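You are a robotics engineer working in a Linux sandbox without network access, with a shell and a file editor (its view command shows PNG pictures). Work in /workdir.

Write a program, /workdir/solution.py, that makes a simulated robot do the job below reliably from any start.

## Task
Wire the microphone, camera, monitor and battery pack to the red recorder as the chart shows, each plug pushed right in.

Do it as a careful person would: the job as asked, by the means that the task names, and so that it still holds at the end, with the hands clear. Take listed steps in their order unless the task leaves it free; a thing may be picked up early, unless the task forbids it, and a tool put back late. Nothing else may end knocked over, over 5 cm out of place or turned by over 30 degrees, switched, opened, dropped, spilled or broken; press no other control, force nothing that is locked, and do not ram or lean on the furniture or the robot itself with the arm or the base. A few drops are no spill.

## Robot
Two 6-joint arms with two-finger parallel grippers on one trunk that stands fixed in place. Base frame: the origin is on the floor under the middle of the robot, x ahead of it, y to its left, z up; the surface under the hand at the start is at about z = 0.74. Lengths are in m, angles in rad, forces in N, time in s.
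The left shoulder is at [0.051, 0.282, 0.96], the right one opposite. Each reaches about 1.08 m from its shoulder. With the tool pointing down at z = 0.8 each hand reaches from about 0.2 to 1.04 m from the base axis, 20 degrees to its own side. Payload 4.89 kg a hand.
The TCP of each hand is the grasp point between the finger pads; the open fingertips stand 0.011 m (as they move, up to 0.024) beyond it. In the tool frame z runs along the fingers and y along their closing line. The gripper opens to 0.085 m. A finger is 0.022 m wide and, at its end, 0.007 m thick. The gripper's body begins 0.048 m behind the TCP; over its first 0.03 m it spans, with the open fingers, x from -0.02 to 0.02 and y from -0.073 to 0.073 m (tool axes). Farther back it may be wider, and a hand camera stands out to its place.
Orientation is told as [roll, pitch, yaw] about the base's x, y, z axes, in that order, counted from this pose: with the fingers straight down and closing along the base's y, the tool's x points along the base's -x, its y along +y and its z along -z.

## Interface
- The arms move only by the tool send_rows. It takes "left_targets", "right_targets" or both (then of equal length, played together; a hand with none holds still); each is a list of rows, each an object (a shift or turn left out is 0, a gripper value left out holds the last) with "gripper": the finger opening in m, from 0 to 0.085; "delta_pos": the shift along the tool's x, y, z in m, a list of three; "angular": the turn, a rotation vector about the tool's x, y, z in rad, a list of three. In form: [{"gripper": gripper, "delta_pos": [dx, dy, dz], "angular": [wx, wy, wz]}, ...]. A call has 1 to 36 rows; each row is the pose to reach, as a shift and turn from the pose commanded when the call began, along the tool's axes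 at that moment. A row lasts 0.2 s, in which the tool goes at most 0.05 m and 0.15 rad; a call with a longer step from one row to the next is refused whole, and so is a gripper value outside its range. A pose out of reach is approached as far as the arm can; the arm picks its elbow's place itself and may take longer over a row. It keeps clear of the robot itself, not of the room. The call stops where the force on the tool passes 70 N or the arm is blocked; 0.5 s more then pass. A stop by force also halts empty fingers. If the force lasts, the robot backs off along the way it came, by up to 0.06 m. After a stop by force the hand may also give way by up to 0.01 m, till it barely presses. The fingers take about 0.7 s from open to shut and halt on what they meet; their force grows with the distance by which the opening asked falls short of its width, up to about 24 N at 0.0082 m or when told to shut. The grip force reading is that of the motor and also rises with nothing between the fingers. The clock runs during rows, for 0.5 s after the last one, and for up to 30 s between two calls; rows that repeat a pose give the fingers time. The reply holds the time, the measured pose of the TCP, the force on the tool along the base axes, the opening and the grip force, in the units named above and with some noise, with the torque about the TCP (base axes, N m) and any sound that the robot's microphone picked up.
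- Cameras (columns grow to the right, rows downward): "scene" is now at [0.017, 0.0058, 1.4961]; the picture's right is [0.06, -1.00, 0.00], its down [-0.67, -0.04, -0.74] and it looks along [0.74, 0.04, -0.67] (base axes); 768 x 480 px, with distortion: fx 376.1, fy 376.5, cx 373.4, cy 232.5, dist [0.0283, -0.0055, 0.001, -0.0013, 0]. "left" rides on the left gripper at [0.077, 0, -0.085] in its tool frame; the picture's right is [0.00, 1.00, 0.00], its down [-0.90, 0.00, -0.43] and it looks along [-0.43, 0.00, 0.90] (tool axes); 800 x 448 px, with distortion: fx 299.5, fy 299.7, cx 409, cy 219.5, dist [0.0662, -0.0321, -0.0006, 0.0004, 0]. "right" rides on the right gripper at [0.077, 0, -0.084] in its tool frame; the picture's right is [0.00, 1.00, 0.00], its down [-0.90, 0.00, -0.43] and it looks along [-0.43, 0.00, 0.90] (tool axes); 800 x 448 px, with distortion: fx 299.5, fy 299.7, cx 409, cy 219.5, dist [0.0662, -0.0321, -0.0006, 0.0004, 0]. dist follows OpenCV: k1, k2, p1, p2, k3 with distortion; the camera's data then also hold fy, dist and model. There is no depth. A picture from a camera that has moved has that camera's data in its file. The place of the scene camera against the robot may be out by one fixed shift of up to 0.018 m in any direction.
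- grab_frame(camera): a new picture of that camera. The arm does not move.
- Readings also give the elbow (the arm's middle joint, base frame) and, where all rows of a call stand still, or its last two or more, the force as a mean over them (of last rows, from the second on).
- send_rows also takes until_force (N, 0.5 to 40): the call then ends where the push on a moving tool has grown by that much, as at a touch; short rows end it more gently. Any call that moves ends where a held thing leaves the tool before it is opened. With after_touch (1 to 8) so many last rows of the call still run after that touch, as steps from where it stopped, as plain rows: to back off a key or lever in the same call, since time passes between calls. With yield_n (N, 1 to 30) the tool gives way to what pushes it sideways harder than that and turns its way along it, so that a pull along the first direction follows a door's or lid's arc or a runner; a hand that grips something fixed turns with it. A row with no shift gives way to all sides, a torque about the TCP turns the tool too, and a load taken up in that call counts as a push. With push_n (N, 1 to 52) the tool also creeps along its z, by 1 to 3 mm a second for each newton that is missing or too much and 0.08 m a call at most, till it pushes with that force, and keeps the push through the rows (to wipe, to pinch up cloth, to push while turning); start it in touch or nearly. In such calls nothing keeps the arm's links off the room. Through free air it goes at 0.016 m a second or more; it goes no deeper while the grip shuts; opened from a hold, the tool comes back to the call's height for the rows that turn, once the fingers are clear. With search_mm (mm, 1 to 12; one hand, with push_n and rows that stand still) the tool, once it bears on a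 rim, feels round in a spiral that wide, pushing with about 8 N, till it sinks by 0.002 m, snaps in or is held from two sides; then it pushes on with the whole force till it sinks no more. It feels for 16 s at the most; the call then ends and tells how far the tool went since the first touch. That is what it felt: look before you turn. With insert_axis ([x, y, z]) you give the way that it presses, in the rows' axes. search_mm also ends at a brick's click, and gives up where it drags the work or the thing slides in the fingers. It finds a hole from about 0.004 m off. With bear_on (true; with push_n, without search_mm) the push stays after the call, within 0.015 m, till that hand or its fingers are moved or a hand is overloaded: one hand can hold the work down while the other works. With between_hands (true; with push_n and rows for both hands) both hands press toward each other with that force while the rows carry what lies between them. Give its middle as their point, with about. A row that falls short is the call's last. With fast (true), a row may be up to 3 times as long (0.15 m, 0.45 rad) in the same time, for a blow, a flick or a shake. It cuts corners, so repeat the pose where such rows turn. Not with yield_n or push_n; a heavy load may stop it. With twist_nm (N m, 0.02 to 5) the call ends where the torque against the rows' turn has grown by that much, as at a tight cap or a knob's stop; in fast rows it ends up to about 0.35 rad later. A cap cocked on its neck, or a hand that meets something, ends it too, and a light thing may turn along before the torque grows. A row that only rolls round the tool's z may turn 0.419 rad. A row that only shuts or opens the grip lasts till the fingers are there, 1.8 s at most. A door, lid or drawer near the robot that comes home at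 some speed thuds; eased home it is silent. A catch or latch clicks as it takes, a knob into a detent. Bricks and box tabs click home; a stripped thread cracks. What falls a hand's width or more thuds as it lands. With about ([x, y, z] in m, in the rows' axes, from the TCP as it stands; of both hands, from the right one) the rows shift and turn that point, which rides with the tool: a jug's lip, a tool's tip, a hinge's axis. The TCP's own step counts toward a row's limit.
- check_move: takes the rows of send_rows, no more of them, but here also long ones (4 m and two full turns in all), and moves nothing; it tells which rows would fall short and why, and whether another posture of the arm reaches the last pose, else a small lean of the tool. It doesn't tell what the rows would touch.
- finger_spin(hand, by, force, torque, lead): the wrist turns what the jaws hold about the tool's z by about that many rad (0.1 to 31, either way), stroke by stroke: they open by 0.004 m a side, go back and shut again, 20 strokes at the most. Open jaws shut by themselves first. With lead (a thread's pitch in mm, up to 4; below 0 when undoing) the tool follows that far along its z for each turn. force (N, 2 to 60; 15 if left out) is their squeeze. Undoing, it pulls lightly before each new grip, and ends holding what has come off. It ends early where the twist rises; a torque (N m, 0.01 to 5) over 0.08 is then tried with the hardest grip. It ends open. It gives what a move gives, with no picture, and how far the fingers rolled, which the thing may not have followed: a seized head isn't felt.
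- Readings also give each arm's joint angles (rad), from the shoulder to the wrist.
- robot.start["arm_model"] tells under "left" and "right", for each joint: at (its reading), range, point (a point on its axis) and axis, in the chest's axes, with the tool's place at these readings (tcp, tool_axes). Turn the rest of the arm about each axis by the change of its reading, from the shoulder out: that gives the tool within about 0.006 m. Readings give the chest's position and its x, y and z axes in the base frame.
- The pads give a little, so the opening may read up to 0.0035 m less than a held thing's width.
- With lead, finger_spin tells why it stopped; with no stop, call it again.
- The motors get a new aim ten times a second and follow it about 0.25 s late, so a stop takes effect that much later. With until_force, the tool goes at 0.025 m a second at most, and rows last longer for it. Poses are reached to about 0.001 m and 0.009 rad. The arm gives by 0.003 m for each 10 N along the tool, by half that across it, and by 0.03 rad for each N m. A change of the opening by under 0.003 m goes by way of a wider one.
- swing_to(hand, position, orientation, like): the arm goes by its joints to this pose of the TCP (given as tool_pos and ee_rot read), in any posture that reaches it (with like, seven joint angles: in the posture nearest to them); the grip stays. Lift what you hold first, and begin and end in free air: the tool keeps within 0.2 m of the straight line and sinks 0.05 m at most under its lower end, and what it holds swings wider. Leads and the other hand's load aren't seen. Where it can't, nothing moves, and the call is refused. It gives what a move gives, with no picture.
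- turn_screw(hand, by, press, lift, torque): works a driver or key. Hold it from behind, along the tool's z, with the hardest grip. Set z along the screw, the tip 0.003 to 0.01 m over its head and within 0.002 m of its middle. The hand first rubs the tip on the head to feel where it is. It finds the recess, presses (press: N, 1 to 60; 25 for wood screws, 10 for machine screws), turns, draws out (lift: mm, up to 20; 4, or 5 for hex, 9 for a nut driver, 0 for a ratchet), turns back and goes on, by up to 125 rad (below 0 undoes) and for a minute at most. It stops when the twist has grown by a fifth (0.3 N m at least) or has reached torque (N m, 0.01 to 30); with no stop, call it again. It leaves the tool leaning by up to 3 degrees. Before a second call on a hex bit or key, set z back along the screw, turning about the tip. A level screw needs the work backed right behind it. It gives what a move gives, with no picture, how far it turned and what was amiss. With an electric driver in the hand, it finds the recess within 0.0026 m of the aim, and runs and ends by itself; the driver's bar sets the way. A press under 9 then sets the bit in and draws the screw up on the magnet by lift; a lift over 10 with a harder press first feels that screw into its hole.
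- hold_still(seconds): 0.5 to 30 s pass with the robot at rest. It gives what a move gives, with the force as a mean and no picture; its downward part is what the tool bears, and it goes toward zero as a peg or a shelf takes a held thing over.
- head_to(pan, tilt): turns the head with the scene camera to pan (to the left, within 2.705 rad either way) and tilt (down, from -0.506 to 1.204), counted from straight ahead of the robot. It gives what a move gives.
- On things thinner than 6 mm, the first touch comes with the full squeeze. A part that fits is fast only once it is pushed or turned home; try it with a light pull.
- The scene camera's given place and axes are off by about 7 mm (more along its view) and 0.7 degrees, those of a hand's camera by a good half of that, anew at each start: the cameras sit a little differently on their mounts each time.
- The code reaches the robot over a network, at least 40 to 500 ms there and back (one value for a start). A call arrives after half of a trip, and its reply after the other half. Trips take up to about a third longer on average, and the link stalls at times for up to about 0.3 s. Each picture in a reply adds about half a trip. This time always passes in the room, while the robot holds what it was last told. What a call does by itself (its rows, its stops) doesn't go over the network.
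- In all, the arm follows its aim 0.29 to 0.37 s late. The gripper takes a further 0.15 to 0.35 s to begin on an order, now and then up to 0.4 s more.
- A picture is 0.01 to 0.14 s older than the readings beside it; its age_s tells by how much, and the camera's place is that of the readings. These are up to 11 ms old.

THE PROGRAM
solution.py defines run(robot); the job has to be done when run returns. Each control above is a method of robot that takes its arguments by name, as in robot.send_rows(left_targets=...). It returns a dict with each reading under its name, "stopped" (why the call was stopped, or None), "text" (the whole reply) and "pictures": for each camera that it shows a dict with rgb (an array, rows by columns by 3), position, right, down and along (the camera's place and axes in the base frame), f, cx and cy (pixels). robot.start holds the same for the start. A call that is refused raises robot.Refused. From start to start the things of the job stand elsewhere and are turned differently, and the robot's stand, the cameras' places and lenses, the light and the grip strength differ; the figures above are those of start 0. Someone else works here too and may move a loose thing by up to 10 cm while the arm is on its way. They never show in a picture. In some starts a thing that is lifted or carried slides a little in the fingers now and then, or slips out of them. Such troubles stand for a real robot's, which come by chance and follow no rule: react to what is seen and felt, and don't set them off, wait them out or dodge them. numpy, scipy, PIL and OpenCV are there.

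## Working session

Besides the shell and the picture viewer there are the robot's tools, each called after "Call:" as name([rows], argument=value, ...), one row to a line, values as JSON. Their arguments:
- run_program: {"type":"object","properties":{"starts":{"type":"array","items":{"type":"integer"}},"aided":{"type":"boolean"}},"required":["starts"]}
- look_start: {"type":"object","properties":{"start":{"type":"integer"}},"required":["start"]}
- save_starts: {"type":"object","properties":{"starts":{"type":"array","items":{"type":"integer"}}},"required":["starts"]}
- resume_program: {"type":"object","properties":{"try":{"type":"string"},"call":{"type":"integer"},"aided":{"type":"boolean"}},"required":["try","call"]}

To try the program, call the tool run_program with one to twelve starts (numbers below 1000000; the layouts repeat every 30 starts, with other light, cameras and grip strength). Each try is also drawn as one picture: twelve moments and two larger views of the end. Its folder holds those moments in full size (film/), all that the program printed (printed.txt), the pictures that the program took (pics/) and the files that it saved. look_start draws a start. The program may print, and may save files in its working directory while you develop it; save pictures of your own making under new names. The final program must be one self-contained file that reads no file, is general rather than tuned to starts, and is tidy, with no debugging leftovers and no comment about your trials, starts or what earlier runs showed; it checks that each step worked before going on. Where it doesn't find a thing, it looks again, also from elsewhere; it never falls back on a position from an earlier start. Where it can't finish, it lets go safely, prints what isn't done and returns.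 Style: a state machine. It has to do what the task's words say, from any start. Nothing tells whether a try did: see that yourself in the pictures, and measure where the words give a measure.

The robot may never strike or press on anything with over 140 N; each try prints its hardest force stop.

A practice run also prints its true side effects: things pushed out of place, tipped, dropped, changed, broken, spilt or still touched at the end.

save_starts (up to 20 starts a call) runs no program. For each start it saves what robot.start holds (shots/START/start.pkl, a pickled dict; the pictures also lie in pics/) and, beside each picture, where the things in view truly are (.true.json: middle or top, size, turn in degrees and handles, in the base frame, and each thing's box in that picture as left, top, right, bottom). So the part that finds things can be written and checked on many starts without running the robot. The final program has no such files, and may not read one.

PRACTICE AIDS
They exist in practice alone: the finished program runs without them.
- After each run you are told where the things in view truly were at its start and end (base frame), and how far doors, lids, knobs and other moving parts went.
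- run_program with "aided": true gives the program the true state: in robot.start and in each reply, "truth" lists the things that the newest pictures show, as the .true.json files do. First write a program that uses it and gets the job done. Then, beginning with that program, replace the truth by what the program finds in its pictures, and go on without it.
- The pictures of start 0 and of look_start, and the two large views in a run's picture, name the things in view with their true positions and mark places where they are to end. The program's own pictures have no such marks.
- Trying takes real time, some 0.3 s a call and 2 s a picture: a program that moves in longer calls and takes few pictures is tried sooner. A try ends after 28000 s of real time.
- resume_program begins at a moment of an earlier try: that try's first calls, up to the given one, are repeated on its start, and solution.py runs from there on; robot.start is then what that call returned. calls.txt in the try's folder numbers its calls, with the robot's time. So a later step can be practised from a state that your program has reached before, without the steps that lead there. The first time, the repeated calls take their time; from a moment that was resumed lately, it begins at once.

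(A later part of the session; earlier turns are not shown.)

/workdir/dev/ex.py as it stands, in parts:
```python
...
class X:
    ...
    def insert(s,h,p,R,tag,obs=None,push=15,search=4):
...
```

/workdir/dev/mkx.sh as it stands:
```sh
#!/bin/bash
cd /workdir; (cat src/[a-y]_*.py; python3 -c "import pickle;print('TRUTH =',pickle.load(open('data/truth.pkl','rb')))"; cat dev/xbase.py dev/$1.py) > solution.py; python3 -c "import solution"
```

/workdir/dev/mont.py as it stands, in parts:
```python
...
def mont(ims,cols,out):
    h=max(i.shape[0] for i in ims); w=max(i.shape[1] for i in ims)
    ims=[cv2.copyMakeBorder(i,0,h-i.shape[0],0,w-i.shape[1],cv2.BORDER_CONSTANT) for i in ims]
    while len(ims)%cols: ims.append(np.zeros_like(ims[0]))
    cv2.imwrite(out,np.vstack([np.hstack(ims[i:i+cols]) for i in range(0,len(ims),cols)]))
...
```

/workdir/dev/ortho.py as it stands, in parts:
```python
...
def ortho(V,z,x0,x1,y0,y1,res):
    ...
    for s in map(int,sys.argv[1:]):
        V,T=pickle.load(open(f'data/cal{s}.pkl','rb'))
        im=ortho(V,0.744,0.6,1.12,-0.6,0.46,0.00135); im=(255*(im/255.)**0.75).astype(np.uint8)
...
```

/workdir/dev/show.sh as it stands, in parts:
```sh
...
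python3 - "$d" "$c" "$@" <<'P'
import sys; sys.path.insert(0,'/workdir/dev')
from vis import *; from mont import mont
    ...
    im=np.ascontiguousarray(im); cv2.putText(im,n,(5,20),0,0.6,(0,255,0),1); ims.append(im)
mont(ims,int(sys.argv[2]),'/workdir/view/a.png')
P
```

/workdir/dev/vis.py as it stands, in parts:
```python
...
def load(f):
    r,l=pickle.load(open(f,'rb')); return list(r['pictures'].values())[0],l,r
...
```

Call:
run_program(starts=[16,27,12,17,19,23], aided=true)

```text
start 16: the program ran to its end; ended at 54 s after 31 calls; force stops 0; side effects: red lead a is still touched; filming chart is still touched; picture: runs/014_start16/film.png
truly, at the start (base frame, m): red lead middle [0.958, -0.021, 0.745]; red plug middle [0.938, 0.237, 0.746], turned 4.0 degrees; red plug middle [0.979, -0.278, 0.746], turned 5.0 degrees; blue lead middle [0.798, 0.002, 0.743]; blue plug middle [0.782, 0.224, 0.746], turned 4.0 degrees; blue plug middle [0.814, -0.22, 0.746], turned 4.0 degrees; white lead middle [0.84, -0.011, 0.743]; white plug middle [0.829, 0.217, 0.746], turned 3.0 degrees; white plug middle [0.85, -0.238, 0.746], turned 3.0 degrees; yellow lead middle [0.89, -0.015, 0.743]; yellow plug middle [0.89, 0.242, 0.746], turned 0.0 degrees; yellow plug middle [0.89, -0.272, 0.746], turned 0.0 degrees; microphone middle [0.804, 0.353, 0.82], turned -93.0 degrees; camera middle [0.677, 0.193, 0.781], turned -104.0 degrees; battery pack middle [0.711, -0.233, 0.771], turned -69.0 degrees; thumb nut middle [0.715, 0.48, 0.753], turned -90.0 degrees
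truly, at the end (base frame, m): red lead middle [0.756, -0.105, 0.795]; red plug middle [0.524, -0.076, 0.851], turned 5.0 degrees; red plug middle [0.975, -0.158, 0.756], turned -152.0 degrees; blue lead middle [0.798, 0.002, 0.743]; blue plug middle [0.782, 0.224, 0.746], turned 4.0 degrees; blue plug middle [0.814, -0.22, 0.746], turned 4.0 degrees; white lead middle [0.84, -0.011, 0.743]; white plug middle [0.829, 0.217, 0.746], turned 3.0 degrees; white plug middle [0.85, -0.238, 0.746], turned 3.0 degrees; yellow lead middle [0.889, -0.015, 0.743]; yellow plug middle [0.89, 0.242, 0.746], turned 0.0 degrees; yellow plug middle [0.89, -0.273, 0.746], turned 0.0 degrees; wiring chart middle [1.048, -0.003, 0.874], turned -88.0 degrees; recorder middle [0.686, -0.033, 0.767], turned -79.0 degrees; battery pack middle [0.711, -0.233, 0.771], turned -69.0 degrees; monitor middle [0.882, -0.39, 0.795], turned -84.0 degrees
16 grasp [90.  0.  0.  0.] 0.025 0.024
w 0.0127
press stopped in row 1 (right hand): the force on the tool changed by as much as was asked; the commanded pose now lies on the row's line, as far along as the tool got [ 0.005  0.001 -0.001] [-2.12  0.78  3.37]
0 [0.903 0.216 0.79 ] F [-0.2  0.8  1.2] hold [-3.   0.6  3. ] 0.0127 None
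0 [0.868 0.197 0.819] F [-0.2  0.2  0.2] hold [-1.6  1.2  2.8] 0.0127 None
0 [0.835 0.181 0.841] F [-0.1  0.2  0.2] hold [-1.8  0.9  1.3] 0.0127 None
0 [0.801 0.16  0.871] F [ 4.1 -3.4 -2.4] hold [-3.5  3.1  1.7] 0.0127 None
1 [0.776 0.126 0.87 ] F [ 2.5 -1.  -1. ] hold [-2.9  3.2  2.1] 0.0127 None
1 [0.752 0.09  0.87 ] F [ 4.3 -1.6 -3.1] hold [-5.4  0.9  2.9] 0.0127 None
1 [0.724 0.054 0.871] F [ 6.2 -1.6 -2.4] hold [-7.7  1.1  4.1] 0.0127 None
1 [0.7   0.02  0.872] F [ 6.  -0.  -3.2] hold [-7.8  0.8  3.2] 0.0134 None
2 [0.665 0.    0.874] F [ 5.8 -0.2 -1.6] hold [-7.9  0.1  3.2] 0.0134 None
2 [ 0.629 -0.021  0.87 ] F [ 8.1 -0.  -2.8] hold [-9.1 -0.3  3.9] 0.0134 None
2 [ 0.592 -0.041  0.87 ] F [ 8.1  0.2 -1.8] hold [-11.9  -0.3   2.9] 0.0134 None
2 [ 0.555 -0.06   0.873] F [ 4.  -0.4 -1.2] hold [-9.6  2.   3.2] 0.0134 None
2 [ 0.524 -0.078  0.869] F [14.3 -0.2 -3.4] hold [-17.3  -0.5   6.6] 0.0134 None

start 27: the program ran to its end; ended at 59 s after 31 calls; force stops 0; side effects: red lead b is still touched; filming chart is still touched; picture: runs/014_start27/film.png
truly, at the start (base frame, m): red lead middle [0.951, -0.01, 0.744]; red plug middle [0.938, 0.249, 0.746], turned 3.0 degrees; red plug middle [0.964, -0.269, 0.746], turned 2.0 degrees; blue lead middle [0.82, -0.025, 0.743]; blue plug middle [0.82, 0.197, 0.746], turned 0.0 degrees; blue plug middle [0.82, -0.247, 0.746], turned 0.0 degrees; white lead middle [0.855, -0.005, 0.743]; white plug middle [0.855, 0.223, 0.746], turned 0.0 degrees; white plug middle [0.855, -0.233, 0.746], turned 0.0 degrees; yellow lead middle [0.887, -0.02, 0.743]; yellow plug middle [0.888, 0.238, 0.746], turned 0.0 degrees; yellow plug middle [0.888, -0.277, 0.746], turned 0.0 degrees; camera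 middle [0.719, 0.267, 0.781], turned -64.0 degrees; microphone middle [0.893, 0.362, 0.82], turned -86.0 degrees; battery pack middle [0.735, -0.25, 0.771], turned -92.0 degrees; thumb nut middle [0.715, 0.48, 0.753], turned -90.0 degrees
truly, at the end (base frame, m): red lead middle [0.733, -0.084, 0.782]; red plug middle [0.906, 0.044, 0.746], turned -176.0 degrees; red plug middle [0.54, -0.101, 0.85], turned 2.0 degrees; blue lead middle [0.82, -0.025, 0.743]; blue plug middle [0.82, 0.197, 0.746], turned 0.0 degrees; blue plug middle [0.82, -0.247, 0.746], turned 0.0 degrees; white lead middle [0.855, -0.005, 0.743]; white plug middle [0.855, 0.223, 0.746], turned 0.0 degrees; white plug middle [0.855, -0.233, 0.746], turned 0.0 degrees; yellow lead middle [0.887, -0.02, 0.743]; yellow plug middle [0.888, 0.238, 0.746], turned 0.0 degrees; yellow plug middle [0.888, -0.277, 0.746], turned 0.0 degrees; wiring chart middle [1.037, -0.03, 0.873], turned -95.0 degrees; recorder middle [0.739, -0.023, 0.767], turned -92.0 degrees; battery pack middle [0.735, -0.25, 0.771], turned -92.0 degrees; camera middle [0.719, 0.267, 0.781], turned -64.0 degrees
27 grasp [100.   0.   0.   1.] 0.028 0.01
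w 0.0131
press stopped in row 1 (left hand): the force on the tool changed by as much as was asked; the commanded pose now lies on the row's line, as far along as the tool got [ 0.003  0.001 -0.003] [-1.63 -1.14  1.23]
0 [ 0.932 -0.273  0.782] F [ 5.7  5.6 -2.3] hold [-12.4   1.3   5.3] 0.0129 None
0 [ 0.9   -0.28   0.801] F [ 6.9  6.1 -3.7] hold [-21.9   1.6   7.7] 0.0132 None
1 [ 0.864 -0.268  0.816] F [ 3.4  5.2 -1.1] hold [-6.4 -0.4  6.3] 0.0127 None
1 [ 0.83  -0.256  0.829] F [ 7.6  6.4 -4. ] hold [-12.7  -0.5   8.4] 0.0133 None
1 [ 0.792 -0.245  0.843] F [ 7.4  4.6 -5. ] hold [-19.9  -0.2  11.6] 0.0133 None
1 [ 0.756 -0.233  0.856] F [ 9.6  3.6 -4.9] hold [-23.2   2.3  11.8] 0.0133 None
1 [ 0.718 -0.222  0.869] F [ 0.1  0.6 -0.5] hold [-11.4  -4.1   7.7] 0.0133 None
2 [ 0.681 -0.198  0.87 ] F [-0.5  0.2  0.1] hold [-11.8  -2.9   7.6] 0.0133 None
2 [ 0.647 -0.174  0.87 ] F [ 0.2  0.3 -0.5] hold [-11.4  -3.5   7.3] 0.0129 None
2 [ 0.612 -0.15   0.87 ] F [ 0.9  1.2 -0.2] hold [-10.6  -3.4   7.1] 0.0129 None
2 [ 0.576 -0.123  0.871] F [-0.4  1.1  0.3] hold [-10.8  -3.1   7.7] 0.0129 None
2 [ 0.54  -0.099  0.87 ] F [ 0.9 -0.1  0.5] hold [-11.4  -3.4   7.6] 0.0129 None

start 12: the program ran to its end; ended at 51 s after 31 calls; force stops 0; side effects: red lead b is still touched; filming chart is still touched; picture: runs/014_start12/film.png
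truly, at the start (base frame, m): red lead middle [0.949, 0.091, 0.744]; red plug middle [0.992, 0.346, 0.746], turned -10.0 degrees; red plug middle [0.906, -0.165, 0.746], turned -9.0 degrees; blue lead middle [0.798, -0.026, 0.743]; blue plug middle [0.781, 0.196, 0.746], turned 4.0 degrees; blue plug middle [0.815, -0.248, 0.746], turned 4.0 degrees; white lead middle [0.845, -0.023, 0.743]; white plug middle [0.833, 0.205, 0.746], turned 3.0 degrees; white plug middle [0.855, -0.25, 0.746], turned 3.0 degrees; yellow lead middle [0.89, -0.015, 0.743]; yellow plug middle [0.89, 0.242, 0.746], turned 0.0 degrees; yellow plug middle [0.89, -0.272, 0.746], turned 0.0 degrees; battery pack middle [0.672, -0.216, 0.771], turned -73.0 degrees; camera middle [0.681, 0.257, 0.781], turned -90.0 degrees; recorder middle [0.716, -0.011, 0.767], turned -91.0 degrees; microphone middle [0.831, 0.357, 0.82], turned -80.0 degrees
truly, at the end (base frame, m): red lead middle [0.755, 0.155, 0.795]; red plug middle [0.52, 0.098, 0.854], turned -10.0 degrees; blue lead middle [0.798, -0.026, 0.743]; blue plug middle [0.781, 0.196, 0.746], turned 4.0 degrees; blue plug middle [0.815, -0.248, 0.746], turned 4.0 degrees; white lead middle [0.845, -0.023, 0.743]; white plug middle [0.833, 0.205, 0.746], turned 3.0 degrees; white plug middle [0.855, -0.25, 0.746], turned 3.0 degrees; yellow lead middle [0.89, -0.015, 0.743]; yellow plug middle [0.89, 0.242, 0.746], turned 0.0 degrees; wiring chart middle [1.052, -0.02, 0.874], turned -89.0 degrees; camera middle [0.681, 0.257, 0.781], turned -90.0 degrees; recorder middle [0.716, -0.011, 0.767], turned -91.0 degrees; microphone middle [0.831, 0.357, 0.82], turned -80.0 degrees; battery pack middle [0.672, -0.216, 0.771], turned -73.0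 degrees
12 grasp [90.  0.  0.  0.] 0.017 0.037
w 0.0134
press stopped in row 1 (left hand): the force on the tool changed by as much as was asked; the commanded pose now lies on the row's line, as far along as the tool got [ 0.004 -0.    -0.004] [-1.44 -0.6   0.46]
0 [ 0.879 -0.148  0.787] F [ 0.3  0.3 -0.3] hold [-0.2  0.1  0.3] 0.0129 None
0 [ 0.853 -0.132  0.813] F [ 0.3 -0.6 -1.2] hold [-0.9  0.2  0.4] 0.0129 None
0 [ 0.826 -0.116  0.836] F [-0.  -0.6 -0.5] hold [-1.  -0.4  0.3] 0.0129 None
0 [ 0.8   -0.1    0.861] F [ 1.   0.5 -1.4] hold [-1.   0.7  0.2] 0.0129 None
1 [ 0.766 -0.074  0.862] F [ 1.9  1.5 -1.1] hold [-0.6 -1.8  1.1] 0.0129 None
1 [ 0.731 -0.05   0.865] F [ 4.7  4.3 -2.9] hold [-6.2 -2.5  3. ] 0.0132 None
1 [ 0.695 -0.023  0.868] F [ 8.3  3.5 -4.2] hold [-7.5 -4.2  4.1] 0.0132 None
1 [ 0.661 -0.002  0.87 ] F [ 8.8  3.8 -3.2] hold [-9.1 -4.3  4.9] 0.0132 None
2 [0.625 0.024 0.871] F [ 8.6  2.8 -3.1] hold [-11.1  -4.5   3.9] 0.0132 None
2 [0.592 0.049 0.871] F [10.5  3.  -3.4] hold [-11.   -3.8   4.3] 0.0132 None
2 [0.556 0.073 0.871] F [ 8.7  1.5 -2.7] hold [-11.2  -3.9   4.6] 0.0132 None
2 [0.521 0.1   0.872] F [11.6  1.1 -3.5] hold [-13.6  -3.3   5.7] 0.0132 None

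start 17: the program ran to its end; ended at 30 s after 21 calls; force stops 0; side effects: filming chart is still touched; picture: runs/014_start17/film.png
truly, at the start (base frame, m): red lead middle [1.017, -0.058, 0.746]; red plug middle [1.012, 0.203, 0.746], turned 1.0 degrees; red plug middle [1.02, -0.319, 0.746], turned 1.0 degrees; blue lead middle [0.87, -0.075, 0.743]; blue plug middle [0.87, 0.147, 0.746], turned 0.0 degrees; blue plug middle [0.87, -0.297, 0.746], turned 0.0 degrees; white lead middle [0.905, -0.055, 0.743]; white plug middle [0.905, 0.173, 0.746], turned 0.0 degrees; white plug middle [0.905, -0.283, 0.746], turned 0.0 degrees; yellow lead middle [0.94, -0.065, 0.743]; yellow plug middle [0.94, 0.192, 0.746], turned 0.0 degrees; yellow plug middle [0.94, -0.322, 0.746], turned 0.0 degrees; battery pack middle [0.727, -0.31, 0.771], turned -114.0 degrees; camera middle [0.768, 0.24, 0.781], turned -100.0 degrees; monitor middle [0.912, -0.438, 0.795], turned -75.0 degrees; recorder middle [0.772, -0.056, 0.767], turned -85.0 degrees
truly, at the end (base frame, m): red lead middle [1.033, 0.004, 0.75]; red plug middle [1.049, 0.259, 0.747], turned -22.0 degrees; red plug middle [1.033, -0.256, 0.746], turned -4.0 degrees; blue lead middle [0.87, -0.075, 0.743]; blue plug middle [0.87, 0.147, 0.746], turned 0.0 degrees; blue plug middle [0.87, -0.297, 0.746], turned 0.0 degrees; white lead middle [0.905, -0.055, 0.743]; white plug middle [0.905, 0.173, 0.746], turned 0.0 degrees; white plug middle [0.905, -0.283, 0.746], turned 0.0 degrees; yellow lead middle [0.94, -0.065, 0.743]; yellow plug middle [0.94, 0.192, 0.746], turned 0.0 degrees; yellow plug middle [0.94, -0.322, 0.746], turned 0.0 degrees; microphone middle [0.935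, 0.316, 0.82], turned -72.0 degrees; wiring chart middle [1.104, -0.002, 0.873], turned -90.0 degrees; camera middle [0.768, 0.24, 0.781], turned -100.0 degrees; orange top bar middle [0.886, 0.46, 0.758], turned -90.0 degrees
17 grasp [ 90.   0. -15.   1.] 0.038 0.009
w 0.0141
press stopped in row 1 (right hand): the force on the tool changed by as much as was asked; the commanded pose now lies on the row's line, as far along as the tool got [ 0.005 -0.    -0.004] [-2.49 -0.01  2.94]
0 [1.003 0.229 0.775] F [ 0.3 -2.7 -2.1] hold [-2.1  1.2  3.4] 0.0141 None
0 [0.999 0.259 0.78 ] F [ 3.1 -6.6 -2.7] hold [-2.8  2.3  1.6] 0.0141 None
1 [0.969 0.256 0.816] F [ 0.8  0.4 -2.2] hold [-5.3  2.4  3.8] 0.0137 None
1 [0.968 0.257 0.818] F [ 0.4 -0.4 -0.5] hold [-1.   0.7  0.6] 0.0001 stopped in row 1 (left hand):

start 19: the program ran to its end; ended at 53 s after 31 calls; force stops 0; side effects: red lead a is still touched; filming chart is still touched; picture: runs/014_start19/film.png
truly, at the start (base frame, m): red lead middle [0.958, -0.067, 0.745]; red plug middle [0.966, 0.193, 0.746], turned -1.0 degrees; red plug middle [0.951, -0.326, 0.748], turned -4.0 degrees; blue lead middle [0.812, -0.066, 0.743]; blue plug middle [0.809, 0.157, 0.746], turned 1.0 degrees; blue plug middle [0.815, -0.288, 0.746], turned 1.0 degrees; white lead middle [0.857, -0.074, 0.743]; white plug middle [0.857, 0.154, 0.746], turned 0.0 degrees; white plug middle [0.856, -0.302, 0.746], turned 0.0 degrees; yellow lead middle [0.89, -0.065, 0.743]; yellow plug middle [0.89, 0.192, 0.746], turned 0.0 degrees; yellow plug middle [0.89, -0.322, 0.746], turned 0.0 degrees; camera middle [0.713, 0.182, 0.781], turned -77.0 degrees; battery pack middle [0.677, -0.272, 0.771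], turned -63.0 degrees; thumb nut middle [0.715, 0.43, 0.753], turned -90.0 degrees; microphone middle [0.884, 0.314, 0.82], turned -89.0 degrees
truly, at the end (base frame, m): red lead middle [0.752, -0.113, 0.794]; red plug middle [0.523, -0.077, 0.852], turned 0.0 degrees; red plug middle [0.959, -0.178, 0.755], turned 19.0 degrees; blue lead middle [0.812, -0.066, 0.743]; blue plug middle [0.809, 0.157, 0.746], turned 1.0 degrees; blue plug middle [0.815, -0.288, 0.746], turned 1.0 degrees; white lead middle [0.857, -0.074, 0.743]; white plug middle [0.857, 0.154, 0.746], turned 0.0 degrees; white plug middle [0.856, -0.302, 0.746], turned 0.0 degrees; yellow lead middle [0.89, -0.065, 0.743]; yellow plug middle [0.89, 0.192, 0.746], turned 0.0 degrees; yellow plug middle [0.89, -0.322, 0.746], turned 0.0 degrees; wiring chart middle [1.044, -0.029, 0.874], turned -93.0 degrees; recorder middle [0.717, -0.078, 0.767], turned -104.0 degrees; battery pack middle [0.677, -0.272, 0.771], turned -63.0 degrees; camera middle [0.713, 0.182, 0.781], turned -77.0 degrees
19 grasp [90.  0. -5.  1.] 0.012 0.01
w 0.0133
press stopped in row 2 (right hand): the force on the tool changed by as much as was asked; the commanded pose now lies on the row's line, as far along as the tool got [ 0.004  0.001 -0.003] [-1.35 -0.14  1.85]
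0 [0.933 0.191 0.782] F [ 4.2 -2.  -2.2] hold [-9.2  0.2  5. ] 0.0133 None
0 [0.913 0.191 0.792] F [ 4.2 -1.5 -2.3] hold [-7.4  1.2  2.7] 0.0133 stopped in row 1 (left hand): 
1 [0.873 0.17  0.808] F [ 3.9 -2.4 -2.1] hold [-13.5   6.6   5.6] 0.0133 None
1 [0.836 0.146 0.826] F [0.3 0.1 0.6] hold [-0.3  0.3  0.4] 0.0133 None
1 [0.798 0.123 0.837] F [0.7 0.3 0.1] hold [-1.   0.2  0.4] 0.0133 None
1 [0.759 0.102 0.856] F [ 3.7 -3.6 -2.1] hold [-3.2  1.7  1.5] 0.0133 None
1 [0.721 0.079 0.869] F [ 9.7 -3.9 -3.4] hold [-10.6   4.9   5.6] 0.0133 None
2 [0.691 0.056 0.87 ] F [ 6.9 -4.  -3.8] hold [-9.1  4.1  5.4] 0.0133 None
2 [0.654 0.028 0.87 ] F [ 7.2 -2.9 -2.9] hold [-7.   3.6  3.7] 0.0133 None
2 [0.622 0.    0.869] F [ 4.7 -2.  -2.2] hold [-4.2  2.1  2. ] 0.0133 None
2 [ 0.591 -0.024  0.87 ] F [ 9.3 -2.5 -3.1] hold [-8.6  2.   3.9] 0.0133 None
2 [ 0.555 -0.05   0.87 ] F [ 9.8 -0.8 -2.1] hold [-12.7   0.6   5.5] 0.0133 None
2 [ 0.523 -0.08   0.871] F [20.6 -0.3 -3.9] hold [-16.2   1.8   9.7] 0.0133 None

start 23: the program ran to its end; ended at 57 s after 31 calls; force stops 0; side effects: red lead b is still touched; filming chart is still touched; picture: runs/014_start23/film.png
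truly, at the start (base frame, m): red lead middle [0.991, -0.054, 0.744]; red plug middle [1.003, 0.204, 0.747], turned -2.0 degrees; red plug middle [0.982, -0.312, 0.749], turned 1.0 degrees; blue lead middle [0.836, -0.068, 0.743]; blue plug middle [0.843, 0.154, 0.746], turned -2.0 degrees; blue plug middle [0.828, -0.291, 0.746], turned -2.0 degrees; white lead middle [0.896, -0.053, 0.743]; white plug middle [0.906, 0.174, 0.746], turned -3.0 degrees; white plug middle [0.885, -0.281, 0.746], turned -3.0 degrees; yellow lead middle [0.94, -0.065, 0.743]; yellow plug middle [0.94, 0.192, 0.746], turned 0.0 degrees; yellow plug middle [0.94, -0.322, 0.746], turned 0.0 degrees; battery pack middle [0.727, -0.312, 0.771], turned -118.0 degrees; camera middle [0.719, 0.249, 0.781], turned -95.0 degrees; monitor middle [0.902, -0.46, 0.795], turned -96.0 degrees
truly, at the end (base frame, m): red lead middle [0.784, 0.03, 0.795]; red plug middle [0.559, -0.051, 0.853], turned 1.0 degrees; blue lead middle [0.836, -0.068, 0.743]; blue plug middle [0.843, 0.154, 0.746], turned -2.0 degrees; blue plug middle [0.828, -0.291, 0.746], turned -2.0 degrees; white lead middle [0.896, -0.053, 0.743]; white plug middle [0.906, 0.174, 0.746], turned -3.0 degrees; white plug middle [0.885, -0.281, 0.746], turned -3.0 degrees; yellow lead middle [0.939, -0.065, 0.743]; yellow plug middle [0.94, 0.193, 0.746], turned 0.0 degrees; yellow plug middle [0.938, -0.323, 0.746], turned 0.0 degrees; wiring chart middle [1.098, -0.067, 0.873], turned -88.0 degrees; recorder middle [0.756, -0.047, 0.768], turned -65.0 degrees; microphone middle [0.864, 0.313, 0.82], turned -64.0 degrees; battery pack middle [0.727, -0.312, 0.771], turned -118.0 degrees; camera middle [0.719, 0.249, 0.781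], turned -95.0 degrees
23 grasp [90.  0.  5.  1.] 0.03 0.016
w 0.013
press None [ 0.006  0.001 -0.012] [-2.21  0.24  2.75]
0 [ 0.95  -0.309  0.782] F [ 2.2  3.6 -2.8] hold [-5.9 -3.3  3. ] 0.0126 None
0 [ 0.92  -0.31   0.799] F [ 6.6  6.5 -3.4] hold [-16.2  -1.8   9.2] 0.0126 None
1 [ 0.882 -0.288  0.817] F [ 9.6  4.3 -4.5] hold [-21.2   2.2  11.1] 0.0133 None
1 [ 0.84  -0.266  0.835] F [10.8  4.2 -5. ] hold [-22.6   2.2  11.4] 0.0133 None
1 [ 0.798 -0.245  0.853] F [-0.8 -1.  -0.8] hold [-9.2 -1.5  5.1] 0.0133 None
1 [ 0.76  -0.219  0.872] F [-0.1 -0.5 -0. ] hold [-8.1 -1.9  5.1] 0.0133 None
2 [ 0.729 -0.193  0.872] F [-1.2  0.1 -0.1] hold [-8.8 -2.2  6. ] 0.0133 None
2 [ 0.694 -0.164  0.872] F [-0.6 -0.6 -0.2] hold [-9.1 -1.3  4.9] 0.0128 None
2 [ 0.659 -0.135  0.87 ] F [-1.2 -1.7  0.8] hold [-8.6 -1.6  5.6] 0.0128 None
2 [ 0.631 -0.109  0.871] F [ 2.6  0.6 -1.3] hold [-8.  -1.8  5.7] 0.0128 None
2 [ 0.598 -0.08   0.87 ] F [11.5  2.  -3.2] hold [-11.   -4.2   6.2] 0.0134 None
2 [ 0.559 -0.051  0.87 ] F [ 8.8  1.  -2.5] hold [-11.5  -3.7   6. ] 0.0134 None
```

```bash
cd /workdir; cat > dev/show2.py <<'P'
import sys,glob; sys.path.insert(0,'/workdir/dev')
from vis import *; from mont import mont
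ims=[]
for n in sys.argv[2:]:
    d,f=n.split('/'); d=sorted(glob.glob(f'/workdir/runs/*{d}'))[-1]
    p=load(f'{d}/{f}.pkl')[0]; im=p['rgb'][...,::-1]
    im=(255*(im/255.)**0.75).astype(np.uint8)
    if im.shape[0]==480: im=cv2.resize(im[100:324,190:590],None,fx=2,fy=2,interpolation=cv2.INTER_CUBIC)
    im=np.ascontiguousarray(im); cv2.putText(im,n,(5,20),0,0.6,(0,255,0),1); ims.append(im)
mont(ims,int(sys.argv[1]),'/workdir/view/a.png')
P
python3 dev/show2.py 2 start16/s3 start16/o3 start12/s3 start19/s3 start27/s3 start27/o2 start23/s3 start17/s2
```

```text
(no output)
```

View /workdir/view/a.png

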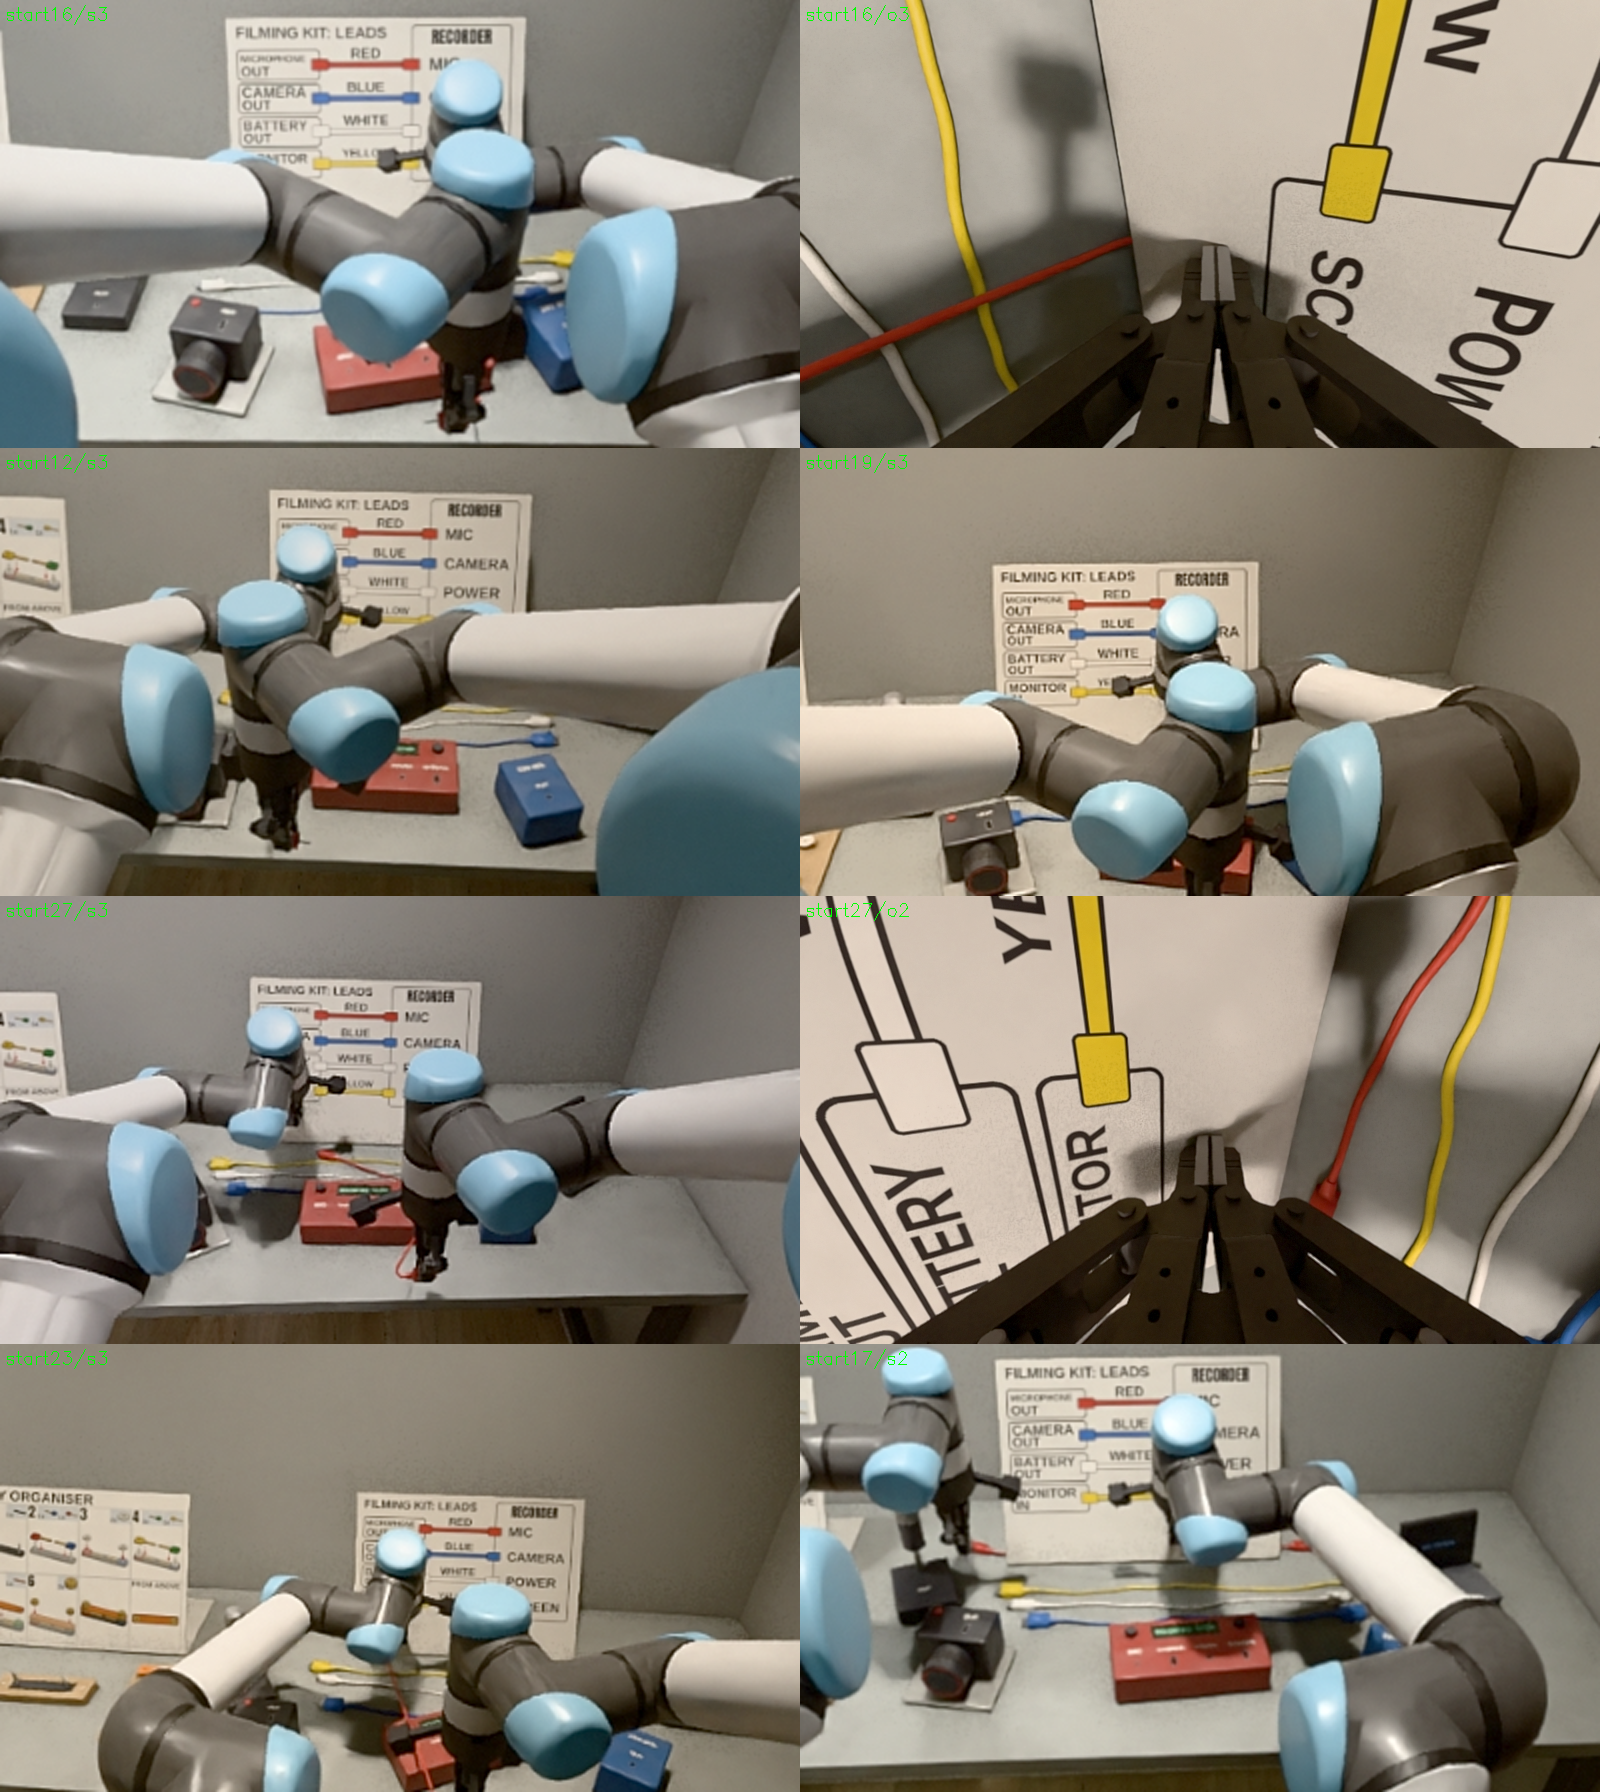

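```bash
cd /workdir; cat > dev/ortho2.py <<'P'
import sys; sys.path.insert(0,'dev')
from ortho import *
TR=pickle.load(open('data/truth.pkl','rb')); ims=[]
for s in map(int,sys.argv[1:]):
    V,T=pickle.load(open(f'data/cal{s}.pkl','rb')); t=TR[s]; cx,cy,_=t['chart']; x1=cx+0.06; y1=cy+0.42; res=0.0011
    im=ortho(V,0.744,cx-0.25,x1,cy-0.42,y1,res); im=(255*(im/255.)**0.75).astype(np.uint8)
    for n,(a,b) in dict(recorder=(.1,.052),battery=(.04,.052),camera=(.058,.055),microphone=(.042,.055),monitor=(.062,.055)).items():
        if n in t:
            x,y,w=t[n]; w=np.radians(w); eu=np.array([np.cos(w),np.sin(w)]); ev=np.array([-eu[1],eu[0]])
            P=np.array([[x,y]+i*a*eu+j*b*ev for i,j in((1,1),(1,-1),(-1,-1),(-1,1))])
            cv2.polylines(im,[np.int32(np.column_stack([(y1-P[:,1])/res,(x1-P[:,0])/res]))],True,(0,255,0),1)
    cv2.putText(im,str(s),(5,25),0,0.9,(0,255,0),2); ims.append(im)
mont(ims,2,'view/a.png')
P
python3 dev/ortho2.py 0 3 4 5 6 7 8 9 10 11 13 15 18 20
```

```text
(no output)
```

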